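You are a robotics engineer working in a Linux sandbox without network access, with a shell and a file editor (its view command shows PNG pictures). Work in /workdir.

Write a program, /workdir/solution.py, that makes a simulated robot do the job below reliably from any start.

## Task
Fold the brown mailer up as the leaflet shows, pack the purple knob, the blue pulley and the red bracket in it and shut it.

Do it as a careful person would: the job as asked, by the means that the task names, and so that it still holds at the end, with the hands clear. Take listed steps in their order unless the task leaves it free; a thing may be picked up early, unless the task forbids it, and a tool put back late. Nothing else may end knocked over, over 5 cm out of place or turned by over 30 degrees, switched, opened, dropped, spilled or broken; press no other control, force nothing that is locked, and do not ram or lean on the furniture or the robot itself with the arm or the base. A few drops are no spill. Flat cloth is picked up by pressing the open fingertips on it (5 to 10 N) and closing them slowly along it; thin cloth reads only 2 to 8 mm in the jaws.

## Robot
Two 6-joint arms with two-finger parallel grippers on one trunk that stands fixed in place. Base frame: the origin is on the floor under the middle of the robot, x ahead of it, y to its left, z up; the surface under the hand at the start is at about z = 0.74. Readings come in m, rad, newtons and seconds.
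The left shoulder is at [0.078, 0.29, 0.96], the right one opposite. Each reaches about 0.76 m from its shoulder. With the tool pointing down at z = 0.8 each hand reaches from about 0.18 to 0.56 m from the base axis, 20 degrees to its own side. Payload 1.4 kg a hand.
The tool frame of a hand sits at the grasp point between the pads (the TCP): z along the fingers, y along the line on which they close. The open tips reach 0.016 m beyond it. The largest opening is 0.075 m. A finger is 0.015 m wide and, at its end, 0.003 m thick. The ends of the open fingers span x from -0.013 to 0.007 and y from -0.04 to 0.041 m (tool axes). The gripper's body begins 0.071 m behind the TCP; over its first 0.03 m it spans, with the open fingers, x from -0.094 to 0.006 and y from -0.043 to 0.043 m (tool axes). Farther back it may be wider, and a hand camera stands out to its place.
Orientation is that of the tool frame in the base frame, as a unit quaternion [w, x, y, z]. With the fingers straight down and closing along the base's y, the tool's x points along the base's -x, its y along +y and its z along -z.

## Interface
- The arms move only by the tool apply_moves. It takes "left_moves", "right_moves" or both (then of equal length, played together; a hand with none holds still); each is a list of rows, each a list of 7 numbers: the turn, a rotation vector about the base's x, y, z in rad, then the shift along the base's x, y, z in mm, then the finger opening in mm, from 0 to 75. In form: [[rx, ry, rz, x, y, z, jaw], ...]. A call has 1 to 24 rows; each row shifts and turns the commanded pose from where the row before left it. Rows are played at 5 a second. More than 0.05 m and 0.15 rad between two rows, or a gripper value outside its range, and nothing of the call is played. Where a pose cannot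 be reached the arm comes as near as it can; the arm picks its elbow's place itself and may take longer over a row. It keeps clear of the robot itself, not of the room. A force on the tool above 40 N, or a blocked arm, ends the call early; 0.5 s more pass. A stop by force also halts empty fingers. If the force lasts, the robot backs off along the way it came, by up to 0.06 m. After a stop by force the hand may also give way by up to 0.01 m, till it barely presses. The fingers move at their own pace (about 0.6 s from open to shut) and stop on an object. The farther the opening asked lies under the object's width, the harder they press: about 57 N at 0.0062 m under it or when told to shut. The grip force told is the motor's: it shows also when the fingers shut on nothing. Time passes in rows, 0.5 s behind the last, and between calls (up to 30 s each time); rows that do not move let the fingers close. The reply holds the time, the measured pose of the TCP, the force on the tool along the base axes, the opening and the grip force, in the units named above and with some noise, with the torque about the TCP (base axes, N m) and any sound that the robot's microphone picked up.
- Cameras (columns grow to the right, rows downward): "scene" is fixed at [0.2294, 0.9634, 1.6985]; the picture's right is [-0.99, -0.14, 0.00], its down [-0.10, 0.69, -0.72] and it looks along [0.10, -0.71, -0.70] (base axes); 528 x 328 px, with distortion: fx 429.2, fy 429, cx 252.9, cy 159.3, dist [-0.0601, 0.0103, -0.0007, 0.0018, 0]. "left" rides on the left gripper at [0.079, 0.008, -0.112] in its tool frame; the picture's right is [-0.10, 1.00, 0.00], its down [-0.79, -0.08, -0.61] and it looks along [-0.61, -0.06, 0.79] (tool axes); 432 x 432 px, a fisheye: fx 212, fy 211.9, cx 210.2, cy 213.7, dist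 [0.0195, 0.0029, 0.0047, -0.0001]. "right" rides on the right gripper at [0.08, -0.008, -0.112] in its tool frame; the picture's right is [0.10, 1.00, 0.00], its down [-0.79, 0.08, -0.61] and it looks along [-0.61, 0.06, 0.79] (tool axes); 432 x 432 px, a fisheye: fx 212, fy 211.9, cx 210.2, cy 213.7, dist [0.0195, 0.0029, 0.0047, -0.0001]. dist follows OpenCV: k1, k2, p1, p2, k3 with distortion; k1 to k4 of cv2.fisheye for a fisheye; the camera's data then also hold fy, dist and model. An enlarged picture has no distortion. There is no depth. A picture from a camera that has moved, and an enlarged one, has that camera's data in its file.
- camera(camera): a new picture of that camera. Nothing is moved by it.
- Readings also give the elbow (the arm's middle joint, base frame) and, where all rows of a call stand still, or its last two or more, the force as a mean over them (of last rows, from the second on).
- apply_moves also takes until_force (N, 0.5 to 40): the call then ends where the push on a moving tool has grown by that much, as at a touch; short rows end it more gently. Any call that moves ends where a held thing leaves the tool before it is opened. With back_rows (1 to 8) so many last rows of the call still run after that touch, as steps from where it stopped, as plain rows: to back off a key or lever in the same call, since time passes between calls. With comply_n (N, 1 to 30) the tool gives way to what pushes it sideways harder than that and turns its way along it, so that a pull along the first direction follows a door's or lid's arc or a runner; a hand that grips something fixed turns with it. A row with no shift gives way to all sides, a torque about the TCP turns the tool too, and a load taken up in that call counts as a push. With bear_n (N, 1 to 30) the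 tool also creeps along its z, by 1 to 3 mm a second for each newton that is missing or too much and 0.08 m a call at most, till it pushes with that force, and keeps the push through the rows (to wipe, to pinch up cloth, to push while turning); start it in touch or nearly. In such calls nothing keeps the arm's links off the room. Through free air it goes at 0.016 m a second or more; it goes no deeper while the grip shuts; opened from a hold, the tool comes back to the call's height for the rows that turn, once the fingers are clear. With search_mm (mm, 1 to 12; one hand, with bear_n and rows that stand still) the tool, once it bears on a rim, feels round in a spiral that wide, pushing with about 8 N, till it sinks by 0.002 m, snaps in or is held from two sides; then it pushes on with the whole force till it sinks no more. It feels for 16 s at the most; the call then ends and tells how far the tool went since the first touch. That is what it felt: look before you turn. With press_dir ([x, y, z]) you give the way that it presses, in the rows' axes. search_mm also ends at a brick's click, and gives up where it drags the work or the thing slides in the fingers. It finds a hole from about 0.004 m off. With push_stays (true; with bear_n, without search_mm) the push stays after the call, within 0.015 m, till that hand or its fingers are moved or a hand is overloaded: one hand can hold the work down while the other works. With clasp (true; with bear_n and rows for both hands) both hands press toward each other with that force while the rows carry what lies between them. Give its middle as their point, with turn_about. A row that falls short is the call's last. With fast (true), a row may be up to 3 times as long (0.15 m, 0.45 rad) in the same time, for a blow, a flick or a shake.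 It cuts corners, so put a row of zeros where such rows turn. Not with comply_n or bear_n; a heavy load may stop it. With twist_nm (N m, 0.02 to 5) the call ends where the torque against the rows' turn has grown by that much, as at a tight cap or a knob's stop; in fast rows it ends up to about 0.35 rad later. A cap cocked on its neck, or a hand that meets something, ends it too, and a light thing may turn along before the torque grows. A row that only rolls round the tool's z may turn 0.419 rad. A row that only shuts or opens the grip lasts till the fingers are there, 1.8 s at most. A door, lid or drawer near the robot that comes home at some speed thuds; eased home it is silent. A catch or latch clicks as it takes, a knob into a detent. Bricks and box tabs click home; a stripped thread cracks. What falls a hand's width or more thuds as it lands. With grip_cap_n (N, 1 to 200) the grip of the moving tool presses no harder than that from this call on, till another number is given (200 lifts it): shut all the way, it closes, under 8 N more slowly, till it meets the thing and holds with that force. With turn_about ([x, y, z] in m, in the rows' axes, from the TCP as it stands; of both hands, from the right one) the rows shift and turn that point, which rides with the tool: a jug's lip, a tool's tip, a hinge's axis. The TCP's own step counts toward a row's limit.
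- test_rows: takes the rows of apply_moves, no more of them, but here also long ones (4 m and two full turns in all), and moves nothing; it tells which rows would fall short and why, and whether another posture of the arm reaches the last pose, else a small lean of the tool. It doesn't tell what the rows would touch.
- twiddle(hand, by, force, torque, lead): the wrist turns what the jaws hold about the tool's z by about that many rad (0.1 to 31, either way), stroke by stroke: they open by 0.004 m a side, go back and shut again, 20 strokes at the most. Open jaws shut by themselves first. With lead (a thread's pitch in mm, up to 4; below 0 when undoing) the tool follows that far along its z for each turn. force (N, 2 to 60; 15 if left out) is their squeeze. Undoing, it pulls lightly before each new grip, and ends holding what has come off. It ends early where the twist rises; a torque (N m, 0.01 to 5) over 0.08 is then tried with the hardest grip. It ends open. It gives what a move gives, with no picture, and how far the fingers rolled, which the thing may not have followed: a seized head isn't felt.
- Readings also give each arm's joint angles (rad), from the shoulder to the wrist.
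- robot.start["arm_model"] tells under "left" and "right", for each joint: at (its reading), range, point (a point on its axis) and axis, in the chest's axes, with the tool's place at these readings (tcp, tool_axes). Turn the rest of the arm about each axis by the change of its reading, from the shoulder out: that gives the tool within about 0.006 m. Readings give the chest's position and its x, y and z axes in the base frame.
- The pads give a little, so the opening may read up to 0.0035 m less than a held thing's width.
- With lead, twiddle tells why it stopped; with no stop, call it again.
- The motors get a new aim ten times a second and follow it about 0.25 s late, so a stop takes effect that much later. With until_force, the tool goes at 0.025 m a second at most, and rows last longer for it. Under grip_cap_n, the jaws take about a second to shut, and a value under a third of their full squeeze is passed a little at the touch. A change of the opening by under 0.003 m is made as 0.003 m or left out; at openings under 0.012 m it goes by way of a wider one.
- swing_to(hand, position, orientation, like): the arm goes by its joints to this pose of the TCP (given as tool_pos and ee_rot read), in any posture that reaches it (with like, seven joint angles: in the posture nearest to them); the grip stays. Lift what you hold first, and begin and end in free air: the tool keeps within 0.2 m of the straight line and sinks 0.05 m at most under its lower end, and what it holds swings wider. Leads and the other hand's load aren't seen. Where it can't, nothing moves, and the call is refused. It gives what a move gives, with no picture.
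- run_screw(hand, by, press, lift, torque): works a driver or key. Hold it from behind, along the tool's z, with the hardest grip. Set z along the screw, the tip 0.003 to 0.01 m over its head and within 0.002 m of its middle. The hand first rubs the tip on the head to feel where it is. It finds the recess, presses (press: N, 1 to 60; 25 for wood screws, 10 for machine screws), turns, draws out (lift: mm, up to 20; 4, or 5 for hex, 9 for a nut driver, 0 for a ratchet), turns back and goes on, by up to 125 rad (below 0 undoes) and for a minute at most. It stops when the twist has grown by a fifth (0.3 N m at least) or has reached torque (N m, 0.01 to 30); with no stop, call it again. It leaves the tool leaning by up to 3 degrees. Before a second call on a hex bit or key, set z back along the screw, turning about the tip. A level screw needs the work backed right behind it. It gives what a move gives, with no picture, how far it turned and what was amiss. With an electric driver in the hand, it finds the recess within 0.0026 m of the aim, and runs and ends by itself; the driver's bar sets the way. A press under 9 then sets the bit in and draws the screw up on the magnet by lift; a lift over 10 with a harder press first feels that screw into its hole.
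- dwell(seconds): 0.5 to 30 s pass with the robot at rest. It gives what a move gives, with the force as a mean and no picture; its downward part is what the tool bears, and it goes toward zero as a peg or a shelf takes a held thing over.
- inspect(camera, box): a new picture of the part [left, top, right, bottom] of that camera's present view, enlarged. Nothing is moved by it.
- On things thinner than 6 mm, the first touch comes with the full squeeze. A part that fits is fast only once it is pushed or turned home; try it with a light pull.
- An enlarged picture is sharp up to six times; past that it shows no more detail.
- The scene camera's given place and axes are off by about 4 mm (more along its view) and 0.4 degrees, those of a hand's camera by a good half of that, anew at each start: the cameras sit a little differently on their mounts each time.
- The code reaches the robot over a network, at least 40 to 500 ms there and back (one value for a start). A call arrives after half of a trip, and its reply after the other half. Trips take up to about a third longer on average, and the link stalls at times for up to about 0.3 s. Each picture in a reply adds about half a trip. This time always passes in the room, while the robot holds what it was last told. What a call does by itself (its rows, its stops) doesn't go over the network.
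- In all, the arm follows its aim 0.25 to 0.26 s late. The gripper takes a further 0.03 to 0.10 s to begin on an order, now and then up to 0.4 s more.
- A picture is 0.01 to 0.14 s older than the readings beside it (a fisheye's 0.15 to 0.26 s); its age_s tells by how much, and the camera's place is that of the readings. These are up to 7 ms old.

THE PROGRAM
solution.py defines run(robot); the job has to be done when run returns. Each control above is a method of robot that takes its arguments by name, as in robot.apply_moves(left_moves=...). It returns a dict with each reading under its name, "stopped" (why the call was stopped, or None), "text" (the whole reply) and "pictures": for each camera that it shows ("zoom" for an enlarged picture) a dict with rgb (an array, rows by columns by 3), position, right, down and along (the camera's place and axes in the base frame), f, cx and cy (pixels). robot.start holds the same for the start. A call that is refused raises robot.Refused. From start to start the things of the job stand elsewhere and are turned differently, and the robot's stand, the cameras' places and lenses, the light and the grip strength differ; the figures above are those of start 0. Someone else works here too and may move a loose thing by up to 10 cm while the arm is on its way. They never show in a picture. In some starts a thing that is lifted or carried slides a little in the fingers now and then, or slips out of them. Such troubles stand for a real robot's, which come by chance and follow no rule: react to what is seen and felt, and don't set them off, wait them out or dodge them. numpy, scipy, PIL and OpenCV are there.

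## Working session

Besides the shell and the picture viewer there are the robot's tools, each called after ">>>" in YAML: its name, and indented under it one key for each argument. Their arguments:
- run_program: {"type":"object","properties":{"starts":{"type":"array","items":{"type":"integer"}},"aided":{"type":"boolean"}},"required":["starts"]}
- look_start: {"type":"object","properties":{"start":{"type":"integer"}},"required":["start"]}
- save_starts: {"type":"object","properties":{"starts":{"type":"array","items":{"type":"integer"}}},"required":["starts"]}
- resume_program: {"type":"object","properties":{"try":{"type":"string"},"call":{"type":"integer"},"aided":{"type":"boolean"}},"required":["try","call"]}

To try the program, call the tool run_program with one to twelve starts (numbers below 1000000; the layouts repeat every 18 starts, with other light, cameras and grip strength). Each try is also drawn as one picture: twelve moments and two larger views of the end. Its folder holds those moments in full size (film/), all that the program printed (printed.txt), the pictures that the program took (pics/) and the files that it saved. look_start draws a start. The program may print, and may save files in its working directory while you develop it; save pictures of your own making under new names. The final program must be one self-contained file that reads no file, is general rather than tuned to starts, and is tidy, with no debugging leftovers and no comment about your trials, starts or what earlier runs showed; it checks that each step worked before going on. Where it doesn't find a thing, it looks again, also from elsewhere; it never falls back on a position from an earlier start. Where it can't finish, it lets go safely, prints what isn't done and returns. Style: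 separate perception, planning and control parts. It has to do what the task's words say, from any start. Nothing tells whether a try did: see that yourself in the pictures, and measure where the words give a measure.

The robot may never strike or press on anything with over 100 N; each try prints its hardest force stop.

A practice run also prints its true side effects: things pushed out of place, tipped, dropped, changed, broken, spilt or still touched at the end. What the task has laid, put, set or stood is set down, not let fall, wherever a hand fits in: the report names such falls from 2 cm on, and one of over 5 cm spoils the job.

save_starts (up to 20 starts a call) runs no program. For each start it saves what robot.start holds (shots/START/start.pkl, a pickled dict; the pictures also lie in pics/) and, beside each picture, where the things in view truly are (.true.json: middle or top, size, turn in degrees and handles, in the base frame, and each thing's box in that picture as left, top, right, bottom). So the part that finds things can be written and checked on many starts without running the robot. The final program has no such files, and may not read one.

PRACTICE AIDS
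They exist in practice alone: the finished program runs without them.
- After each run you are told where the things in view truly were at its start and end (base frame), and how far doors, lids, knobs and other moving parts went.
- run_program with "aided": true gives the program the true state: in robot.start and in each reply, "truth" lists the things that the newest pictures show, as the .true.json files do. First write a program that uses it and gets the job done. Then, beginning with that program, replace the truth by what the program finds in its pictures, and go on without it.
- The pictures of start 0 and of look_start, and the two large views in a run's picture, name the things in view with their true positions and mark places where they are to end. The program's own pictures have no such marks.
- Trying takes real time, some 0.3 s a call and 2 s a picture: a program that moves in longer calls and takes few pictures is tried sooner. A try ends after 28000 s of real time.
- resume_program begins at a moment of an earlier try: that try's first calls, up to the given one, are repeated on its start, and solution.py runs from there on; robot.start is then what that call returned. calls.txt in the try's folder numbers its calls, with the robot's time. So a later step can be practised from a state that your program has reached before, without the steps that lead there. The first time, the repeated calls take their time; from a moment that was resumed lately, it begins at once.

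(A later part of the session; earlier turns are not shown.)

```bash
cd /workdir && cat src/1_*.py src/2_*.py
```

```text
"""Folds a flat mailer into a box, packs three parts in it and shuts it.

Lengths are in mm, angles in degrees and forces in N unless a name says otherwise.
The box frame has its origin under the middle of the floor; u points to the lid,
v to the left and z up. Work on one side is written for the left hand and is
mirrored for the right one.
"""
import itertools
import re
from collections import namedtuple
from dataclasses import dataclass, field, replace

import cv2
import numpy as np
from scipy.optimize import least_squares, minimize


class Setback(Exception):
    """A step did not do what it should have done."""


# ======================================================================================
# Geometry
# ======================================================================================

TABLE = 740.0
MIRROR = np.diag([1.0, -1.0, 1.0, 1.0])


def sind(angle):
    return np.sin(np.radians(angle))


def cosd(angle):
    return np.cos(np.radians(angle))


def unit(vectors):
    vectors = np.asarray(vectors, float)
    return vectors / np.maximum(np.linalg.norm(vectors, axis=-1, keepdims=True), 1e-12)


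def rotation(vector):
    """The matrix of a rotation vector in rad."""
    return cv2.Rodrigues(np.asarray(vector, float))[0]


def rotation_vector(matrix):
    return cv2.Rodrigues(np.ascontiguousarray(matrix[:3, :3]))[0].ravel()


def rot_x(angle):
    return rotation([np.radians(angle), 0, 0])


def rot_y(angle):
    return rotation([0, np.radians(angle), 0])


def rot_z(angle):
    return rotation([0, 0, np.radians(angle)])


def nearest_rotation(matrix):
    left, _, right = np.linalg.svd(matrix)
    return left @ right


def make_pose(turn=None, place=(0, 0, 0)):
    pose = np.eye(4)
    if turn is not None:
        pose[:3, :3] = turn
    pose[:3, 3] = place
    return pose


def shift(x=0, y=0, z=0):
    return make_pose(None, (x, y, z))


def small_motion(numbers):
    """The pose of three shifts followed by a rotation vector in degrees."""
    return make_pose(rotation(np.radians(numbers[3:6])), numbers[:3])


def inverse(pose):
    return make_pose(pose[:3, :3].T, -pose[:3, :3].T @ pose[:3, 3])


def transform(pose, points):
    return np.asarray(points, float) @ pose[:3, :3].T + pose[:3, 3]


def turn_about(point, axis, angle):
    turn = rotation(np.asarray(axis, float) * np.radians(angle))
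    return make_pose(turn, point - turn @ np.asarray(point, float))


def turn_between(start, end):
    """The rotation vector, in base axes, that leads from one pose to another."""
    return rotation_vector(end[:3, :3] @ start[:3, :3].T)


def blend(start, end, share):
    turn = rotation(share * turn_between(start, end)) @ start[:3, :3]
    return make_pose(turn, start[:3, 3] + share * (end[:3, 3] - start[:3, 3]))


def heading(pose):
    return np.degrees(np.arctan2(-pose[0, 1], pose[1, 1]))


def on_table(x, y, yaw=0):
    return make_pose(rot_z(yaw), (x, y, TABLE))


def laid_flat(pose):
    return on_table(pose[0, 3], pose[1, 3], heading(pose))


def in_polygon(points, polygon):
    sides = np.roll(polygon, -1, 0) - polygon
    to = points[:, None, :2] - polygon
    spans = (to[..., 1] < 0) != (to[..., 1] < sides[:, 1])
    before = to[..., 0] < sides[:, 0] * to[..., 1] / np.where(sides[:, 1] == 0, 1e-9, sides[:, 1])
    return (spans & before).sum(1) % 2 == 1


# ======================================================================================
# Models: the mailer, the parts, the hand and the arm
# ======================================================================================

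CARD = 2.8
BACK_U, LID_U, TUCK_U = 61.5, 119.0, 238.6
WALL_V, WING_V, INNER_V = 95.0, 87.0, 163.0
WALL_HEIGHT = 61.0

Panel = namedtuple("Panel", "parent hinge axis outline")


def make_panels():
    """The blank's panels as they lie flat. Those on the right end in '_r'."""
    notch = [(-120 + 10.5 * sind(a), 10.5 * cosd(a)) for a in range(0, 181, 30)]
    corner = [(269 + 22 * sind(a), -60.7 - 22 * cosd(a)) for a in np.linspace(0, 90, 5)]
    tuck = [(TUCK_U, -82.7)] + corner
    ear = [(64.8, 95), (117.3, 95), (115.3, 127.8), (101.7, 152.5), (68.7, 152.5), (64.8, 148.5)]
    inner = [(58.7, 163), (56, 219), (44, 219), (42, 222.3), (22.7, 222.3), (21, 219)]
    wing = [(122, 87.3), (231.7, 87.3), (215, 136), (172.7, 136), (157.7, 128.5), (144.3, 120),
            (134.3, 112), (127.7, 103.5), (123.7, 95)]
    middle = {
        "floor": (None, (0, 0), (0, 0), [(-61.5, -98.2), (61.5, -98.2), (61.5, 98.2), (-61.5, 98.2)]),
        "front": ("floor", (-BACK_U, 0), (0, 1),
                  [(-61.5, -95.3), (-61.5, 95.3), (-120, 95.3)] + notch + [(-120, -95.3)]),
        "back": ("floor", (BACK_U, 0), (0, -1), [(61.5, -95.3), (119.2, -95.3), (119.2, 95.3), (61.5, 95.3)]),
        "lid": ("back", (LID_U, 0), (0, -1), [(119.2, -87.3), (238.6, -87.3), (238.6, 87.3), (119.2, 87.3)]),
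        "tuck": ("lid", (TUCK_U, 0), (0, -1), tuck + [(u, -v) for u, v in tuck[::-1]]),
    }
    left = {
        "back_ear": ("back", WALL_V, ear),
        "front_ear": ("front", WALL_V, [(-u - 0.3, v) for u, v in ear[::-1]]),
        "outer": ("floor", 98.3, [(-61.5, 98.2), (61.5, 98.2), (63, 103.5), (63, 156.4), (-63, 156.4), (-63, 103.5)]),
        "top": ("outer", 156.4, [(-58.7, 156.4), (58.7, 156.4), (58.7, 163), (-58.7, 163)]),
        "inner": ("top", INNER_V, inner + [(-u, v) for u, v in inner[::-1]]),
        "wing": ("lid", WING_V, wing),
    }
    table = dict(middle)
    for name, (parent, v, outline) in left.items():
        table[name] = (parent, (0, v), (1, 0), outline)
        table[name + "_r"] = (parent if parent in middle else parent + "_r", (0, -v), (-1, 0),
                              [(u, -w) for u, w in outline[::-1]])
    return {name: Panel(parent, np.array([*hinge, CARD / 2]), np.array([*axis, 0.0]), np.array(outline, float))
            for name, (parent, hinge, axis, outline) in table.items()}


PANELS = make_panels()


def panel_pose(name, folds):
    """Where a panel's flat coordinates lie in the box frame when the creases have these angles."""
    panel = PANELS[name]
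    if panel.parent is None:
        return np.eye(4)
    return panel_pose(panel.parent, folds) @ turn_about(panel.hinge, panel.axis, folds.get(name, 0))


def lineage(name):
    """The creases that move a panel."""
    return [] if PANELS[name].parent is None else [name] + lineage(PANELS[name].parent)


@dataclass
class Box:
    """The mailer's pose in the base frame and the angles of its creases."""
    pose: np.ndarray
    folds: dict = field(default_factory=dict)

    def __getitem__(self, crease):
        return self.folds.get(crease, 0.0)

    def panel(self, name):
        return self.pose @ panel_pose(name, self.folds)

    def folded(self, **angles):
        return Box(self.pose, {**self.folds, **angles})

    def placed(self, pose):
        return Box(pose, self.folds)


def prism(outline, low, high):
    return np.array([(x, y, z) for x, y in outline for z in (low, high)], float)


def disc(radius, low, high):
    return prism([(radius * cosd(a), radius * sind(a)) for a in range(0, 360, 20)], low, high)


# hues: the part's range on a circle of 180; hull: its corners as it lies on the table;
# grip_yaws: the tool's turns about the part at which the jaws hold it well (None: any);
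# widths: what the jaws may read on it; slot: its place in the box.
Part = namedtuple("Part", "name hues hull grip_yaws widths slot")
PART_HEIGHT, PART_RADIUS = 20.0, 30.0
PARTS = (
    Part("purple knob", (119, 148), np.vstack([disc(22, 0, 10), disc(9, 10, 20)]), None, (12, 49), (7, 0)),
    Part("blue pulley", (99, 118), disc(21, 0, 20), None, (30, 46), (-16, -39)),
    Part("red bracket", (168, 186), prism([(-31, -15), (31, -15), (0, 16)], 0, 20), (0, 180), (20, 46), (-14, 39)),
)

TIP = 16.0
TOOL_DOWN = np.diag([-1.0, 1.0, -1.0])


def make_finger():
    """Points on the faces of one finger in tool axes; y = 0 is its pad."""
    stations = [-41, -30, -20, -10, 0, 8, 16]
    depths = np.arange(16, -41, -2.0)
    backs = np.interp(depths, stations, [-70, -52, -42, -32, -23, -15, -7])
    thicknesses = np.interp(depths, stations, [22, 18, 13, 9, 5.5, 4, 2.5])
    return np.array([(x, y, z) for z, back, thickness in zip(depths, backs, thicknesses)
                     for x in np.linspace(back, 5, 6) for y in (0, thickness)])


FINGER = make_finger()


def finger_points(jaw, finger=0):
    """Points of the finger on the tool's +y side (1), its -y side (-1) or of both (0)."""
    points = FINGER + [0, jaw / 2, 0]
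    return np.concatenate([points * [1, side, 1] for side in ((finger,) if finger else (1, -1))])


def hand_points(jaw):
    """Points on the fingers, the gripper's body, the wrist and the camera in tool axes."""
    half = max(46, 36 + jaw / 2)
    body = prism(itertools.product((-96, -60, -26, 8), (-half, 0, half)), -96, -61)
    wrist = np.vstack([disc(32, low, low + 35)[::3] for low in (-145, -200)]) + [-44, 0, 0]
    camera = prism(itertools.product((66, 98), (-24, 24)), -138, -100)
    return np.vstack([finger_points(jaw)[::7], body, wrist, camera])


class Kinematics:
    """The six working joints of one arm, as its readings give them."""

    JOINTS = [0, 1, 3, 4, 5, 6]

    def __init__(self, model, chest):
        self.reference = np.array(model["at"])[self.JOINTS]
        self.limits = np.array(model["range"])[self.JOINTS]
        self.points = 1000 * np.array(model["point"])[self.JOINTS] + chest
        self.axes = unit(np.array(model["axis"])[self.JOINTS])
        self.tool = make_pose(nearest_rotation(np.array(model["tool_axes"]).T), 1000 * np.array(model["tcp"]) + chest)

    def chain(self, joints):
        """The tool's pose, a point on each joint's axis and the axes."""
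        turn, place = np.eye(3), np.zeros(3)
        points, axes = np.empty((6, 3)), np.empty((6, 3))
        for i, angle in enumerate(joints - self.reference):
            points[i], axes[i] = turn @ self.points[i] + place, turn @ self.axes[i]
            turn = turn @ rotation(self.axes[i] * angle)
            place = points[i] - turn @ self.points[i]
        return make_pose(turn, place) @ self.tool, points, axes

    def forward(self, joints):
        return self.chain(joints)[0]

    def tip_jacobian(self, joints):
        tool, points, axes = self.chain(joints)
        return np.cross(axes, transform(tool, [0, 0, TIP]) - points).T

    def solve(self, goal, joints, limits=None):
        """The joints nearest to a pose, and by how many mm and degrees they miss it.

        At a joint's limit the fingertip keeps its place and the turn gives way.
        """
        low, high = (self.limits if limits is None else limits).T
        joints = np.clip(joints, low, high)
        weights = np.array([1, 1, 1, 25, 25, 25.0])
        for _ in range(40):
            tool, points, axes = self.chain(joints)
            tip = transform(tool, [0, 0, TIP])
            jacobian = np.hstack([np.cross(axes, tip - points), axes]).T * weights[:, None]
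            error = np.r_[transform(goal, [0, 0, TIP]) - tip, turn_between(tool, goal)] * weights
            free = np.ones(6, bool)
            for _ in range(3):
                step, columns = np.zeros(6), jacobian[:, free]
                step[free] = np.linalg.solve(columns.T @ columns + 2 * np.eye(free.sum()), columns.T @ error)
                blocked = ((joints <= low) & (step < 0)) | ((joints >= high) & (step > 0))
                if not blocked.any():
                    break
                free &= ~blocked
            size = np.abs(step).max()
            if size < 2e-5:
                break
            joints = np.clip(joints + step * min(1, 0.25 / size), low, high)
        return joints, np.linalg.norm(error[:3]), np.degrees(np.linalg.norm(error[3:]) / 25)


class Arm:
    """Maps joint readings to where the tool and its camera truly are.

    The errors are joint offsets, a small motion of the shoulder and one of the camera on its
    mount; they are fitted to sightings of the camera's true pose. The wrist sags under gravity.
    """

    ERROR_SPREAD = np.array([0.3, 0.3, 0.4, 4, 4, 4, 20, 20, 20, 0.6, 0.6, 1.5, 2, 2, 4, 0.3, 0.3, 0.4])
    SAG_PER_NM = np.radians([0, 0.05, 0.05, 0.6, 1.4, 0])
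    LINK_MASSES = np.array([1.4, 1.0, 0.45, 0.4, 0.75])
    LIMIT_MARGIN = 0.05

    def __init__(self, kinematics, given_mount):
        self.kinematics = kinematics
        self.given_mount = given_mount
        self.sightings = []
        self._set_errors(np.zeros(18))

    def _set_errors(self, errors):
        shoulder = shift(*self.kinematics.points[0])
        self.errors = errors
        self.base = shoulder @ small_motion(errors[6:12]) @ inverse(shoulder)
        self.mount = self.given_mount @ small_motion(errors[12:])

    def _sag(self, joints):
        tool, points, axes = self.kinematics.chain(joints)
        centres = np.vstack([(points[1:4] + points[2:5]) / 2, points[4], transform(tool, [-40, 0, -110])])
        levers = centres[None] - points[:, None]
        torques = (levers[..., 0] * axes[:, None, 1] - levers[..., 1] * axes[:, None, 0]) * self.LINK_MASSES * 9.81e-3
        return self.SAG_PER_NM * np.triu(torques, -1).sum(1)

    def _offsets(self, joints):
        return np.radians(self.errors[:6]) + self._sag(joints)

    def tool(self, joints):
        return self.base @ self.kinematics.forward(joints + self._offsets(joints))

    def camera(self, joints):
        return self.tool(joints) @ self.mount

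    def solve(self, goal, joints):
        """The readings at which the tool truly has this pose, and the miss in mm and degrees."""
        for _ in range(2):
            offsets = self._offsets(joints)
            limits = self.kinematics.limits + offsets[:, None] + [self.LIMIT_MARGIN, -self.LIMIT_MARGIN]
            true_joints, miss, lean = self.kinematics.solve(inverse(self.base) @ goal, joints + offsets, limits)
            joints = true_joints - offsets
        return joints, miss, lean

    def learn(self, joints, camera_pose):
        """Adds a sighting and fits the errors anew; returns each sighting's remaining miss in mm."""
        self.sightings.append((joints + self._sag(joints), camera_pose))
        return self._fit()

    def forget_worst(self):
        del self.sightings[self._fit().argmax()]
        return self._fit()

    def _fit(self):
        def residuals(errors):
            self._set_errors(errors)
            misses = []
            for sagged, seen in self.sightings:
                tool, true = self.base @ self.kinematics.forward(sagged + np.radians(errors[:6])), seen @ inverse(self.mount)
                misses.append(np.r_[true[:3, 3] - tool[:3, 3], np.degrees(turn_between(tool, true)) / 0.2])
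            return np.r_[np.ravel(misses), errors / self.ERROR_SPREAD]

        best = least_squares(residuals, self.errors, x_scale=self.ERROR_SPREAD, loss="soft_l1", f_scale=2)
        self._set_errors(best.x)
        return np.linalg.norm(best.fun[:-18].reshape(-1, 6), axis=1)
```

```bash
cd /workdir && cat src/3_*.py src/4_*.py
```

```text
# ======================================================================================
# Perception
# ======================================================================================

CARD_COLOUR = np.array([1.22, 1.0, 0.73])


def ramp(values, zero, one):
    return np.clip((values - zero) / (one - zero), 0, 1)


def given_pose(data):
    """A camera's pose as the picture's data state it."""
    axes = np.stack([data["right"], data["down"], data["along"]], 1)
    return make_pose(nearest_rotation(axes), 1000 * np.array(data["position"]))


def balanced(rgb):
    """Takes the camera's colour cast out, by the card that is in view; glare stays as it is."""
    hue, saturation, value = cv2.split(cv2.cvtColor(rgb, cv2.COLOR_RGB2HSV))
    card = rgb[(np.abs(hue - 33) < 10) & (saturation > 0.2) & (value > 90) & (value < 245)]
    if len(card) < 1500:
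        return rgb
    gains = np.clip(CARD_COLOUR / np.median(card / card[:, 1:2], 0), 0.88, 1.13)
    return np.float32(rgb * (1 + (gains - 1) * ramp(value, 252, 235)[..., None]))


class Picture:
    """One camera picture with its lens, its pose and what its colours show."""

    def __init__(self, data, pose=None):
        self.pose = given_pose(data) if pose is None else pose
        self.focal = np.array([data["f"], data["fy"]])
        self.centre = np.array([data["cx"], data["cy"]])
        self.distortion = np.array(data["dist"], float)
        self.fisheye = data["model"] == "fisheye"
        self.rgb = balanced(cv2.GaussianBlur(data["rgb"].astype(np.float32), (0, 0), 0.7))
        hue, self.saturation, self.value = cv2.split(cv2.cvtColor(self.rgb, cv2.COLOR_RGB2HSV))
        self.hue = hue / 2
        glaring_card = self.coloured(10, 33, 0.13) * ramp(self.value, 240, 252)
        self.card = np.maximum(self.coloured(7, 26, 0.24) * ramp(self.value, 28, 40), glaring_card)
        self.mat = self.coloured(38, 92, 0.14) * ramp(self.value, 18, 28)
        pale = ramp(self.saturation, 0.22, 0.17) * ramp(self.value, 115, 135) * (1 - glaring_card)
        self.background = np.maximum(self.mat, pale)
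        self.evidence = cv2.resize(self.card - self.background, None, fx=0.25, fy=0.25, interpolation=cv2.INTER_AREA)

    def coloured(self, low, high, saturation):
        away = np.abs((self.hue - (low + high) / 2 + 90) % 180 - 90) - (high - low) / 2
        return ramp(away, 2, -2) * ramp(self.saturation, saturation - 0.03, saturation + 0.03)

    def _pixels(self, seen):
        k = self.distortion
        if self.fisheye:
            radius = np.maximum(np.hypot(seen[..., 0], seen[..., 1]), 1e-9)
            angle = np.arctan2(radius, seen[..., 2])
            square = np.minimum(angle, 1.5) ** 2
            bent = angle * (1 + square * (k[0] + square * (k[1] + square * (k[2] + square * k[3]))))
            return seen[..., :2] * (bent / radius)[..., None] * self.focal + self.centre
        x, y = np.moveaxis(seen[..., :2] / np.maximum(seen[..., 2:], 1e-6), -1, 0)
        square = x * x + y * y
        gain = 1 + square * (k[0] + square * (k[1] + square * k[4]))
        bent = [x * gain + 2 * k[2] * x * y + k[3] * (square + 2 * x * x),
                y * gain + 2 * k[3] * x * y + k[2] * (square + 2 * y * y)]
        return np.stack(bent, -1) * self.focal + self.centre

    def project(self, points):
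        return self._pixels(transform(inverse(self.pose), points))

    def on_plane(self, pixel, height):
        """The point at this height that a pixel shows, or None if the pixel looks above it."""
        plain = guess = (np.asarray(pixel, float) - self.centre) / self.focal
        for _ in range(6):
            angle = max(np.linalg.norm(guess), 1e-9)
            ray = np.r_[guess * np.sin(angle) / angle, np.cos(angle)] if self.fisheye else np.r_[guess, 1]
            guess = guess + plain - (self._pixels(ray) - self.centre) / self.focal
        ray = self.pose[:3, :3] @ ray
        return self.pose[:3, 3] + ray * (height - self.pose[2, 3]) / ray[2] if ray[2] < -0.1 else None

    @staticmethod
    def sample(image, pixels):
        return cv2.remap(image, pixels.astype(np.float32), None, cv2.INTER_LINEAR, borderMode=cv2.BORDER_CONSTANT)

    def cover(self, loops, scale=1.0):
        """The mask of the pixels that these polygons cover."""
        mask = np.zeros([int(round(size * scale)) for size in self.hue.shape], np.uint8)
        pixels = np.clip((self.project(np.concatenate(loops)) + 0.5) * scale - 0.5, -2000, 2000)
        for polygon in np.split(np.int32(pixels * 8), np.cumsum([len(loop) for loop in loops])[:-1]):
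            cv2.fillPoly(mask, [polygon], 1, shift=3)
        return mask

    def blobs(self, part):
        """The convex hulls of the patches that have a part's colour."""
        mask = np.uint8(self.coloured(*part.hues, 0.3) * ramp(self.value, 28, 40) > 0.5)
        mask = cv2.erode(mask, cv2.getStructuringElement(cv2.MORPH_CROSS, (3, 3)))
        contours, _ = cv2.findContours(mask, cv2.RETR_EXTERNAL, cv2.CHAIN_APPROX_SIMPLE)
        hulls = [cv2.convexHull(contour).reshape(-1, 2).astype(np.float32) for contour in contours]
        return [hull for hull in hulls if cv2.contourArea(hull) > 15]


class Outline:
    """Points along the edges of the mailer's panels, for matching it with pictures."""

    def __init__(self, spacing=7, loop_spacing=30):
        points, normals, owners, self.loops = [], [], [], {}
        for index, (name, panel) in enumerate(PANELS.items()):
            loop = []
            for start, end in zip(panel.outline, np.roll(panel.outline, -1, 0)):
                length, along = np.linalg.norm(end - start), unit(end - start)
                loop += list(np.linspace(start, end, int(length / loop_spacing) + 2)[:-1])
                count = int(round((length - 3) / spacing)) if length > 8 else 0
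                for distance in 1.5 + (length - 3) * (np.arange(count) + 0.5) / max(count, 1):
                    points.append([*(start + along * distance), CARD / 2])
                    normals.append([along[1], -along[0], 0])
                    owners.append(index)
            self.loops[name] = np.c_[loop, np.full(len(loop), CARD / 2)]
        self.points, self.normals, self.owners = np.array(points), np.array(normals), np.array(owners)

    def polygons(self, box):
        return [transform(box.panel(name), loop) for name, loop in self.loops.items()]

    def edges(self, box):
        """The points, their outward directions and their panels' normals in the base frame."""
        frames = np.array([box.panel(name) for name in PANELS])[self.owners]
        turned = [np.einsum("nij,nj->ni", frames[:, :3, :3], local) for local in (self.points, self.normals)]
        return turned[0] + frames[:, :3, 3], turned[1], frames[:, :3, 2]


OUTLINE = Outline()

# Spreads of a box's pose: shifts along, then turns about the base's x, y and z.
ON_TABLE = (12, 12, 1, 0.6, 0.6, 5)
SLIGHTLY_RAISED = (15, 15, 5, 3, 4, 6)
IN_THE_AIR = (20, 20, 15, 8, 8, 8)
UNCALIBRATED = (80, 80, 60, 10, 10, 15)

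Sighting = namedtuple("Sighting", "box hits agreement")


def match_edges(picture, box, reach):
    """Looks across the box's silhouette for the border between card and background.

    Returns the points' indices, their places, the pixels found, the directions of search and
    for how many other points the picture plainly shows no border.
    """
    points, outward, faces = OUTLINE.edges(box)
    pixels = picture.project(points)
    along = unit(picture.project(points + np.cross(faces, outward)) - pixels)
    across = np.stack([along[:, 1], -along[:, 0]], 1)
    across *= np.sign(np.sum(across * (picture.project(points + outward) - pixels), 1))[:, None]
    outer_face = np.sign(np.sum(across * (picture.project(points + faces) - pixels), 1))
    points = points + faces * outer_face[:, None] * CARD / 2
    pixels = picture.project(points)

    def strip(image, offsets, chosen=slice(None)):
        return picture.sample(image, pixels[chosen, None] + across[chosen, None] * offsets[None, :, None])

    in_view = np.all((pixels > 4) & (pixels < np.array(picture.hue.shape[::-1]) - 5), 1)
    rim = np.flatnonzero(in_view & ~strip(picture.cover(OUTLINE.polygons(box)), np.array([2.5, 4.5, 7])).any(1))
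    if not len(rim):
        return rim, points[rim], pixels[rim], across[rim], 0
    margin = 16
    offsets = np.arange(-2 * reach - margin, 2 * reach + margin + 1) / 2
    card, background, rgb = (strip(image, offsets, rim) for image in (picture.card, picture.background, picture.rgb))

    def window(profile, first, last):
        return np.stack([profile[:, margin + k:profile.shape[1] - margin + k] for k in range(first, last + 1)])

    contrast = np.linalg.norm(window(rgb, 2, 2)[0] - window(rgb, -2, -2)[0], axis=-1)
    inside = (window(card, -16, -3).max(0) > 0.6) & (window(background, -9, -4).mean(0) < 0.35)
    outside = window(background, 4, 9).mean(0) > 0.55
    offsets = offsets[margin:-margin]
    merit = contrast * inside * outside * np.exp(-0.5 * (offsets / reach) ** 2)
    best, rows = np.clip(merit.argmax(1), 1, len(offsets) - 2), np.arange(len(rim))
    before, peak, after = (contrast[rows, best + k] for k in (-1, 0, 1))
    offset = offsets[best] + 0.5 * np.clip(0.5 * (before - after) / np.minimum(before - 2 * peak + after, -1e-6), -1, 1)
    hit = merit[rows, best] > 6
    plain = np.maximum(card.mean(1), background.mean(1)) > 0.85
    chosen = rim[hit]
    return chosen, points[chosen], pixels[chosen] + across[chosen] * offset[hit, None], across[chosen], np.sum(plain & ~hit)


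def fit_box(pictures, guess, pose_spread=ON_TABLE, fold_spreads=None, reaches=(24, 16, 11, 7, 5, 3, 3)):
    """Fits the box's pose and the named creases to its silhouettes, starting from a guess."""
    fold_spreads = fold_spreads or {}
    spreads = np.r_[pose_spread, list(fold_spreads.values())]
    moves = {crease: np.array([crease in lineage(name) for name in PANELS]) for crease in fold_spreads}
    change, box, hits, misses = np.zeros(len(spreads)), guess, 0, 0
    for reach in reaches:
        rows, errors, misses = [np.zeros((0, len(spreads)))], [np.zeros(0)], 0
        for picture in pictures:
            chosen, points, found, across, missed = match_edges(picture, box, reach)
            pixels = picture.project(points)
            slope = np.stack([np.sum(across * (picture.project(points + step) - pixels), 1) for step in np.eye(3)], 1)
            columns = [slope, np.radians(np.cross(points - box.pose[:3, 3], slope))]
            for crease, moved in moves.items():
                frame, panel = box.panel(crease), PANELS[crease]
                swing = np.cross(frame[:3, :3] @ panel.axis, points - transform(frame, panel.hinge))
                columns.append(np.radians(np.sum(swing * slope, 1) * moved[OUTLINE.owners[chosen]])[:, None])
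            rows.append(np.hstack(columns))
            errors.append(np.sum(across * (found - pixels), 1))
            misses += missed
        rows, errors, step = np.vstack(rows), np.concatenate(errors), np.zeros(len(spreads))
        noise = 1.5 + 0.5 * reach
        for round_ in range(4):
            weights = 1 / (1 + ((errors - rows @ step) / ((0.25 if round_ else 1) * reach)) ** 2) / noise ** 2
            step = np.linalg.solve(rows.T @ (rows * weights[:, None]) + np.diag(spreads ** -2.0),
                                   rows.T @ (weights * errors) - change / spreads ** 2)
        change = change + step
        pose = make_pose(rotation(np.radians(step[3:6])) @ box.pose[:3, :3], box.pose[:3, 3] + step[:3])
        box = Box(pose, {**box.folds, **{crease: box[crease] + angle for crease, angle in zip(moves, step[6:])}})
        hits = np.sum(np.abs(errors - rows @ step) < 2)
        misses += len(errors) - hits
    return Sighting(box, int(hits), hits / max(hits + misses, 1))


def card_score(pictures, polygons):
    """How much more card than background these polygons cover, in blocks of 4 by 4 pixels."""
    return sum(float(np.sum(picture.evidence * picture.cover(polygons, 0.25))) for picture in pictures)


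def search_box(pictures, guess, spans, steps):
    """Tries a grid of shifts and turns on the table; returns the box that covers the most card."""
    polygons = OUTLINE.polygons(guess)
    grids = [np.arange(-(span // step), span // step + 1) * step for span, step in zip(spans, steps)]
    motions = [shift(x, y) @ turn_about(guess.pose[:3, 3], (0, 0, 1), yaw) for x, y, yaw in itertools.product(*grids)]
    best = max(motions, key=lambda motion: card_score(pictures, [transform(motion, loop) for loop in polygons]))
    return guess.placed(best @ guess.pose)


def convincing(sighting, hits=45):
    return sighting.hits >= hits and sighting.agreement >= 0.62


def refit_box(pictures, guess, pose_spread, fold_spreads):
    """Fits the box from several starts round a guess, and after a wide search if none convinces."""
    def best(starts):
        return max((fit_box(pictures, start, pose_spread, fold_spreads) for start in starts),
                   key=lambda sighting: sighting.hits * sighting.agreement)

    steps = [sign * spread * axis for spread, axis in zip(pose_spread, np.eye(3)) if spread > 5 for sign in (1, -1)]
    starts = [guess] + [guess.placed(shift(*step) @ guess.pose) for step in steps]
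    starts += [guess.folded(**{crease: guess[crease] + sign * spread})
               for crease, spread in fold_spreads.items() if spread > 5 for sign in (1, -1)]
    sighting = best(starts)
    if not convincing(sighting):
        sighting = best([sighting.box, search_box(pictures, guess, (120, 120, 30), (20, 20, 10))])
    return sighting


def scan_fold(pictures, box, crease, angles):
    """The card score of each of these angles of one crease."""
    return np.array([card_score(pictures, OUTLINE.polygons(box.folded(**{crease: angle}))) for angle in angles])


def part_overlap(picture, blobs, part, pose):
    """How well a part at this pose matches a patch of its colour, from 0 to 1."""
    model = cv2.convexHull(picture.project(transform(pose, part.hull)).astype(np.float32)).reshape(-1, 2)
    area = cv2.contourArea(model)
    shared = [(cv2.intersectConvexConvex(model, blob)[0], cv2.contourArea(blob)) for blob in blobs]
    return max([common / (area + own - common) for common, own in shared if 0 < common <= area * 1.01], default=0.0)


def find_part(pictures, part, near=None, within=1e9):
    """The pose of a part that lies at table height and its best match in one picture; or None, 0."""
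    views = [(picture, picture.blobs(part)) for picture in pictures]
    yaws = (0,) if part.grip_yaws is None else range(0, 360, 40)

    def overlaps(guess):
        return np.array([part_overlap(picture, blobs, part, on_table(*guess)) for picture, blobs in views])

    def cost(guess):
        return -np.sum(overlaps(guess) ** 2)

    places = [picture.on_plane(blob.mean(0), TABLE + PART_HEIGHT / 2) for picture, blobs in views for blob in blobs]
    places = [place[:2] for place in places if place is not None and 120 < place[0] < 720 and abs(place[1]) < 720]
    places = [place for place in places if near is None or np.linalg.norm(place - near[:2]) < within]
    if not places:
        return None, 0.0
    place = min(places, key=lambda spot: cost((*spot, 0)))
    fits = []
    for yaw in yaws:
        first = np.r_[place, yaw]
        simplex = np.vstack([first, first + np.diag([6, 6, 15])])
        fits.append(minimize(cost, first, method="Nelder-Mead", options={"initial_simplex": simplex, "xatol": 0.3, "fatol": 1e-3}))
    best = min(fits, key=lambda fit: fit.fun).x
    return on_table(*best), overlaps(best).max()


class TableMap:
    """A marked area of the table."""

    CELL = 10.0
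    ORIGIN = np.array([100.0, -800.0])
    CELLS = ORIGIN + CELL * np.stack(np.meshgrid(np.arange(75), np.arange(161), indexing="ij"), -1)

    def __init__(self):
        self.marked = np.zeros(self.CELLS.shape[:2], bool)

    def mark_bare_mat(self, picture):
        points = np.concatenate([self.CELLS, np.full((*self.marked.shape, 1), TABLE)], -1)
        steep = unit(picture.pose[:3, 3] - points)[..., 2] > 0.3
        self.marked |= steep & (picture.sample(picture.mat, picture.project(points)) > 0.7)

    def mark_hull(self, points, grow=0):
        cells = np.int32(np.round((np.asarray(points)[:, :2] - self.ORIGIN) / self.CELL))
        mask = cv2.fillConvexPoly(np.zeros(self.marked.shape, np.uint8), cv2.convexHull(cells[:, ::-1].copy()), 1)
        self.marked |= cv2.dilate(mask, np.ones((2 * grow + 1, 2 * grow + 1), np.uint8)) > 0

    def depth(self, points):
        """How far each point lies inside the marked area; negative outside it."""
        area = cv2.morphologyEx(np.uint8(self.marked), cv2.MORPH_CLOSE, np.ones((3, 3), np.uint8))
        distance = cv2.distanceTransform(area, cv2.DIST_L2, 5) - cv2.distanceTransform(1 - area, cv2.DIST_L2, 5)
        index = np.round((np.asarray(points)[..., :2] - self.ORIGIN) / self.CELL).astype(int)
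        index = np.clip(index, 0, np.array(area.shape) - 1)
        return self.CELL * (distance - np.sign(distance) / 2)[index[..., 0], index[..., 1]]


# ======================================================================================
# Control
# ======================================================================================

NO_PUSH = (0.0, 0.0, 0.0)
ROWS_PER_CALL = 24

# What a hand grips, the opening that it read and the tool's height while that thing rests on the table.
Hold = namedtuple("Hold", "thing width height")


def down(force):
    return np.array([0.0, 0.0, -force])


@dataclass(frozen=True)
class Aim:
    """A true pose of the tool, its opening, the force that its tip exerts and the mm per row on the way there."""
    pose: np.ndarray
    jaw: float = 0.0
    push: np.ndarray = field(default_factory=lambda: np.zeros(3))
    step: float = 30.0

    def but(self, **changes):
        return replace(self, **changes)

    def eased(self):
        return replace(self, push=np.zeros(3))

    def backed_off(self, distance, step=25):
        return Aim(self.pose @ shift(z=-distance), self.jaw, step=step)

    def rows_to(self, goal):
        needs = (np.linalg.norm(goal.pose[:3, 3] - self.pose[:3, 3]) / goal.step,
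                 np.linalg.norm(turn_between(self.pose, goal.pose)) / 0.11,
                 np.linalg.norm(goal.push - self.push) / 6, abs(goal.jaw - self.jaw) / 25)
        return max(1, int(np.ceil(max(needs))))

    def towards(self, goal, share):
        return Aim(blend(self.pose, goal.pose, share), self.jaw + share * (goal.jaw - self.jaw),
                   self.push + share * (goal.push - self.push), goal.step)


def read_pose(reply, name):
    w, *axis = reply[name + "_ee_rot"]
    turn = unit(axis) * 2 * np.arctan2(np.linalg.norm(axis), w)
    return make_pose(rotation(turn), 1000 * np.array(reply[name + "_tool_pos"]))


class Hand:
    """One arm's readings and aims. Its joints are springs with friction, so the order lies beyond the aim."""

    STIFFNESS = np.array([80, 80, 80, 10, 10, 10.0])
    FRICTION_LAG = np.radians([0.35, 0.8, 0.8, 0.6, 0.45, 0.45])

    def __init__(self, name, start):
        self.name = name
        self.side = 1 if name == "left" else -1
        self.kinematics = Kinematics(start["arm_model"][name], 1000 * np.array(start["chest position"]))
        self.arm = Arm(self.kinematics, inverse(read_pose(start, name)) @ given_pose(start["pictures"][name]))
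        self.travel = np.zeros(6)
        self.hold = None
        self.read(start)
        self.rest_here(self.width)

    def own(self, panel):
        """The name of this hand's panel of a pair."""
        return panel if self.side > 0 else panel + "_r"

    def own_folds(self, **angles):
        return {self.own(crease): angle for crease, angle in angles.items()}

    def read(self, reply):
        self.read_pose = read_pose(reply, self.name)
        self.joints = self.kinematics.solve(self.read_pose, np.array(reply[self.name + "_joint angles"])[Kinematics.JOINTS])[0]
        self.width = 1000 * reply[self.name + "_grip_width"]

    def rest_here(self, jaw):
        self.commanded = self.order = self.read_pose
        self.aim_joints = self.joints
        self.aim = Aim(self.tool(), min(jaw, 75.0))

    def tool(self):
        return self.arm.tool(self.joints)

    def tip_error(self):
        return transform(self.tool(), [0, 0, TIP]) - transform(self.aim.pose, [0, 0, TIP])

    def learn(self, camera_pose):
        misses = self.arm.learn(self.joints, camera_pose)
        self.aim = self.aim.but(pose=self.arm.tool(self.aim_joints))
        return misses

    def orders(self, path):
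        """For each aim the pose to command, its joints and the way in which they last turned."""
        joints = settled = self.aim_joints
        travel, orders = self.travel, []
        for aim in path:
            joints, miss, _ = self.arm.solve(aim.pose, joints)
            if miss > 3:
                raise Setback(f"the {self.name} arm cannot reach its aim")
            turning = np.abs(joints - settled) > np.radians(0.12)
            travel = np.where(turning, np.sign(joints - settled), 0.8 * travel)
            settled = np.where(turning, joints, settled)
            lead = self.FRICTION_LAG * travel + aim.push @ self.kinematics.tip_jacobian(joints) / 1000 / self.STIFFNESS
            orders.append((self.kinematics.forward(np.clip(joints + lead, *self.kinematics.limits.T)), joints, travel))
        return orders

    def rows(self, poses, jaws):
        """The rows that lead through these commanded poses, and the pose at which they end."""
        rows, now = [], self.commanded
        for pose, jaw in zip(poses, jaws):
            turn, step = turn_between(now, pose), pose[:3, 3] - now[:3, 3]
            share = min(1, 0.148 / max(np.linalg.norm(turn), 1e-9), 49.5 / max(np.linalg.norm(step), 1e-9))
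            now = make_pose(rotation(share * turn) @ now[:3, :3], now[:3, 3] + share * step)
            rows.append([float(number) for number in (*(share * turn), *(share * step), np.clip(jaw, 0, 75))])
        return rows, now


class Driver:
    """Plays aims on the robot and takes its pictures."""

    def __init__(self, robot):
        self.robot = robot
        self.hands = (Hand("left", robot.start), Hand("right", robot.start))
        self.clicks = 0

    def move(self, aims, wait=0):
        """Leads each hand through its list of aims; lists of equal length keep in step. Then waits some rows."""
        paths = self._paths(aims, wait)
        orders = {hand: hand.orders(path) for hand, path in paths.items()}
        length, done, restarts = len(next(iter(paths.values()))), 0, 0
        while done < length:
            end = min(done + ROWS_PER_CALL, length)
            reply = self._play({hand: [(order[0], aim.jaw) for order, aim in zip(orders[hand][done:end], path[done:end])]
                                for hand, path in paths.items()}, end - done)
            stop = reply["stopped"]
            row = re.search(r"row (\d+)", stop or "")
            reached = done + int(row.group(1)) if row else end
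            for hand, path in paths.items():
                hand.aim, (hand.order, hand.aim_joints, hand.travel) = path[reached - 1], orders[hand][reached - 1]
            if stop:
                self._after_stop(stop, restarts)
                restarts += 1
            done = reached - 1 if stop else end
            self._check_holds()

    def dwell(self, seconds):
        self._read(self.robot.dwell(seconds=seconds))
        self._check_holds()

    def picture(self, hand):
        """A picture from a hand's camera, at the camera's true pose."""
        return Picture(self.robot.camera(camera=hand.name)["pictures"][hand.name], hand.arm.camera(hand.joints))

    def scene_picture(self):
        return Picture(self.robot.camera(camera="scene")["pictures"]["scene"])

    @staticmethod
    def _paths(aims, wait):
        counts = {hand: [start.rows_to(goal) for start, goal in zip([hand.aim] + goals, goals)]
                  for hand, goals in aims.items()}
        if len({len(goals) for goals in aims.values()}) == 1:
            counts = dict.fromkeys(aims, np.max(list(counts.values()), 0))
        paths = {hand: [start.towards(goal, (row + 1) / count)
                        for start, goal, count in zip([hand.aim] + goals, goals, counts[hand]) for row in range(count)]
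                 for hand, goals in aims.items()}
        length = max(map(len, paths.values())) + wait
        return {hand: path + path[-1:] * (length - len(path)) for hand, path in paths.items()}

    def _play(self, orders, length):
        moves, ends = {}, {}
        for hand in self.hands:
            if hand in orders or not np.allclose(hand.order, hand.commanded, atol=1e-3):
                poses, jaws = zip(*orders.get(hand, [(hand.order, hand.aim.jaw)] * length))
                moves[hand.name + "_moves"], ends[hand] = hand.rows(poses, jaws)
        if "fall short" in self.robot.test_rows(**moves)["text"]:
            raise Setback("an arm would meet the robot or the other arm")
        reply = self.robot.apply_moves(**moves)
        for hand, pose in ends.items():
            hand.commanded = pose
        self._read(reply)
        return reply

    def _read(self, reply):
        for hand in self.hands:
            hand.read(reply)
        self.clicks += str(reply.get("heard", "")).count("click")

    def _after_stop(self, stop, restarts):
        """Card that springs away from closing jaws stops a call too; only then does the move go on."""
        for hand in self.hands:
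            hand.commanded = hand.read_pose
        if "left the tool" not in stop or restarts >= 4:
            for hand in self.hands:
                hand.rest_here(hand.aim.jaw)
            raise Setback(stop)

    def _check_holds(self):
        for hand in self.hands:
            if hand.hold and hand.width < hand.hold.width / 2:
                hand.hold = None
                raise Setback(f"the {hand.name} hand lost its hold")
```

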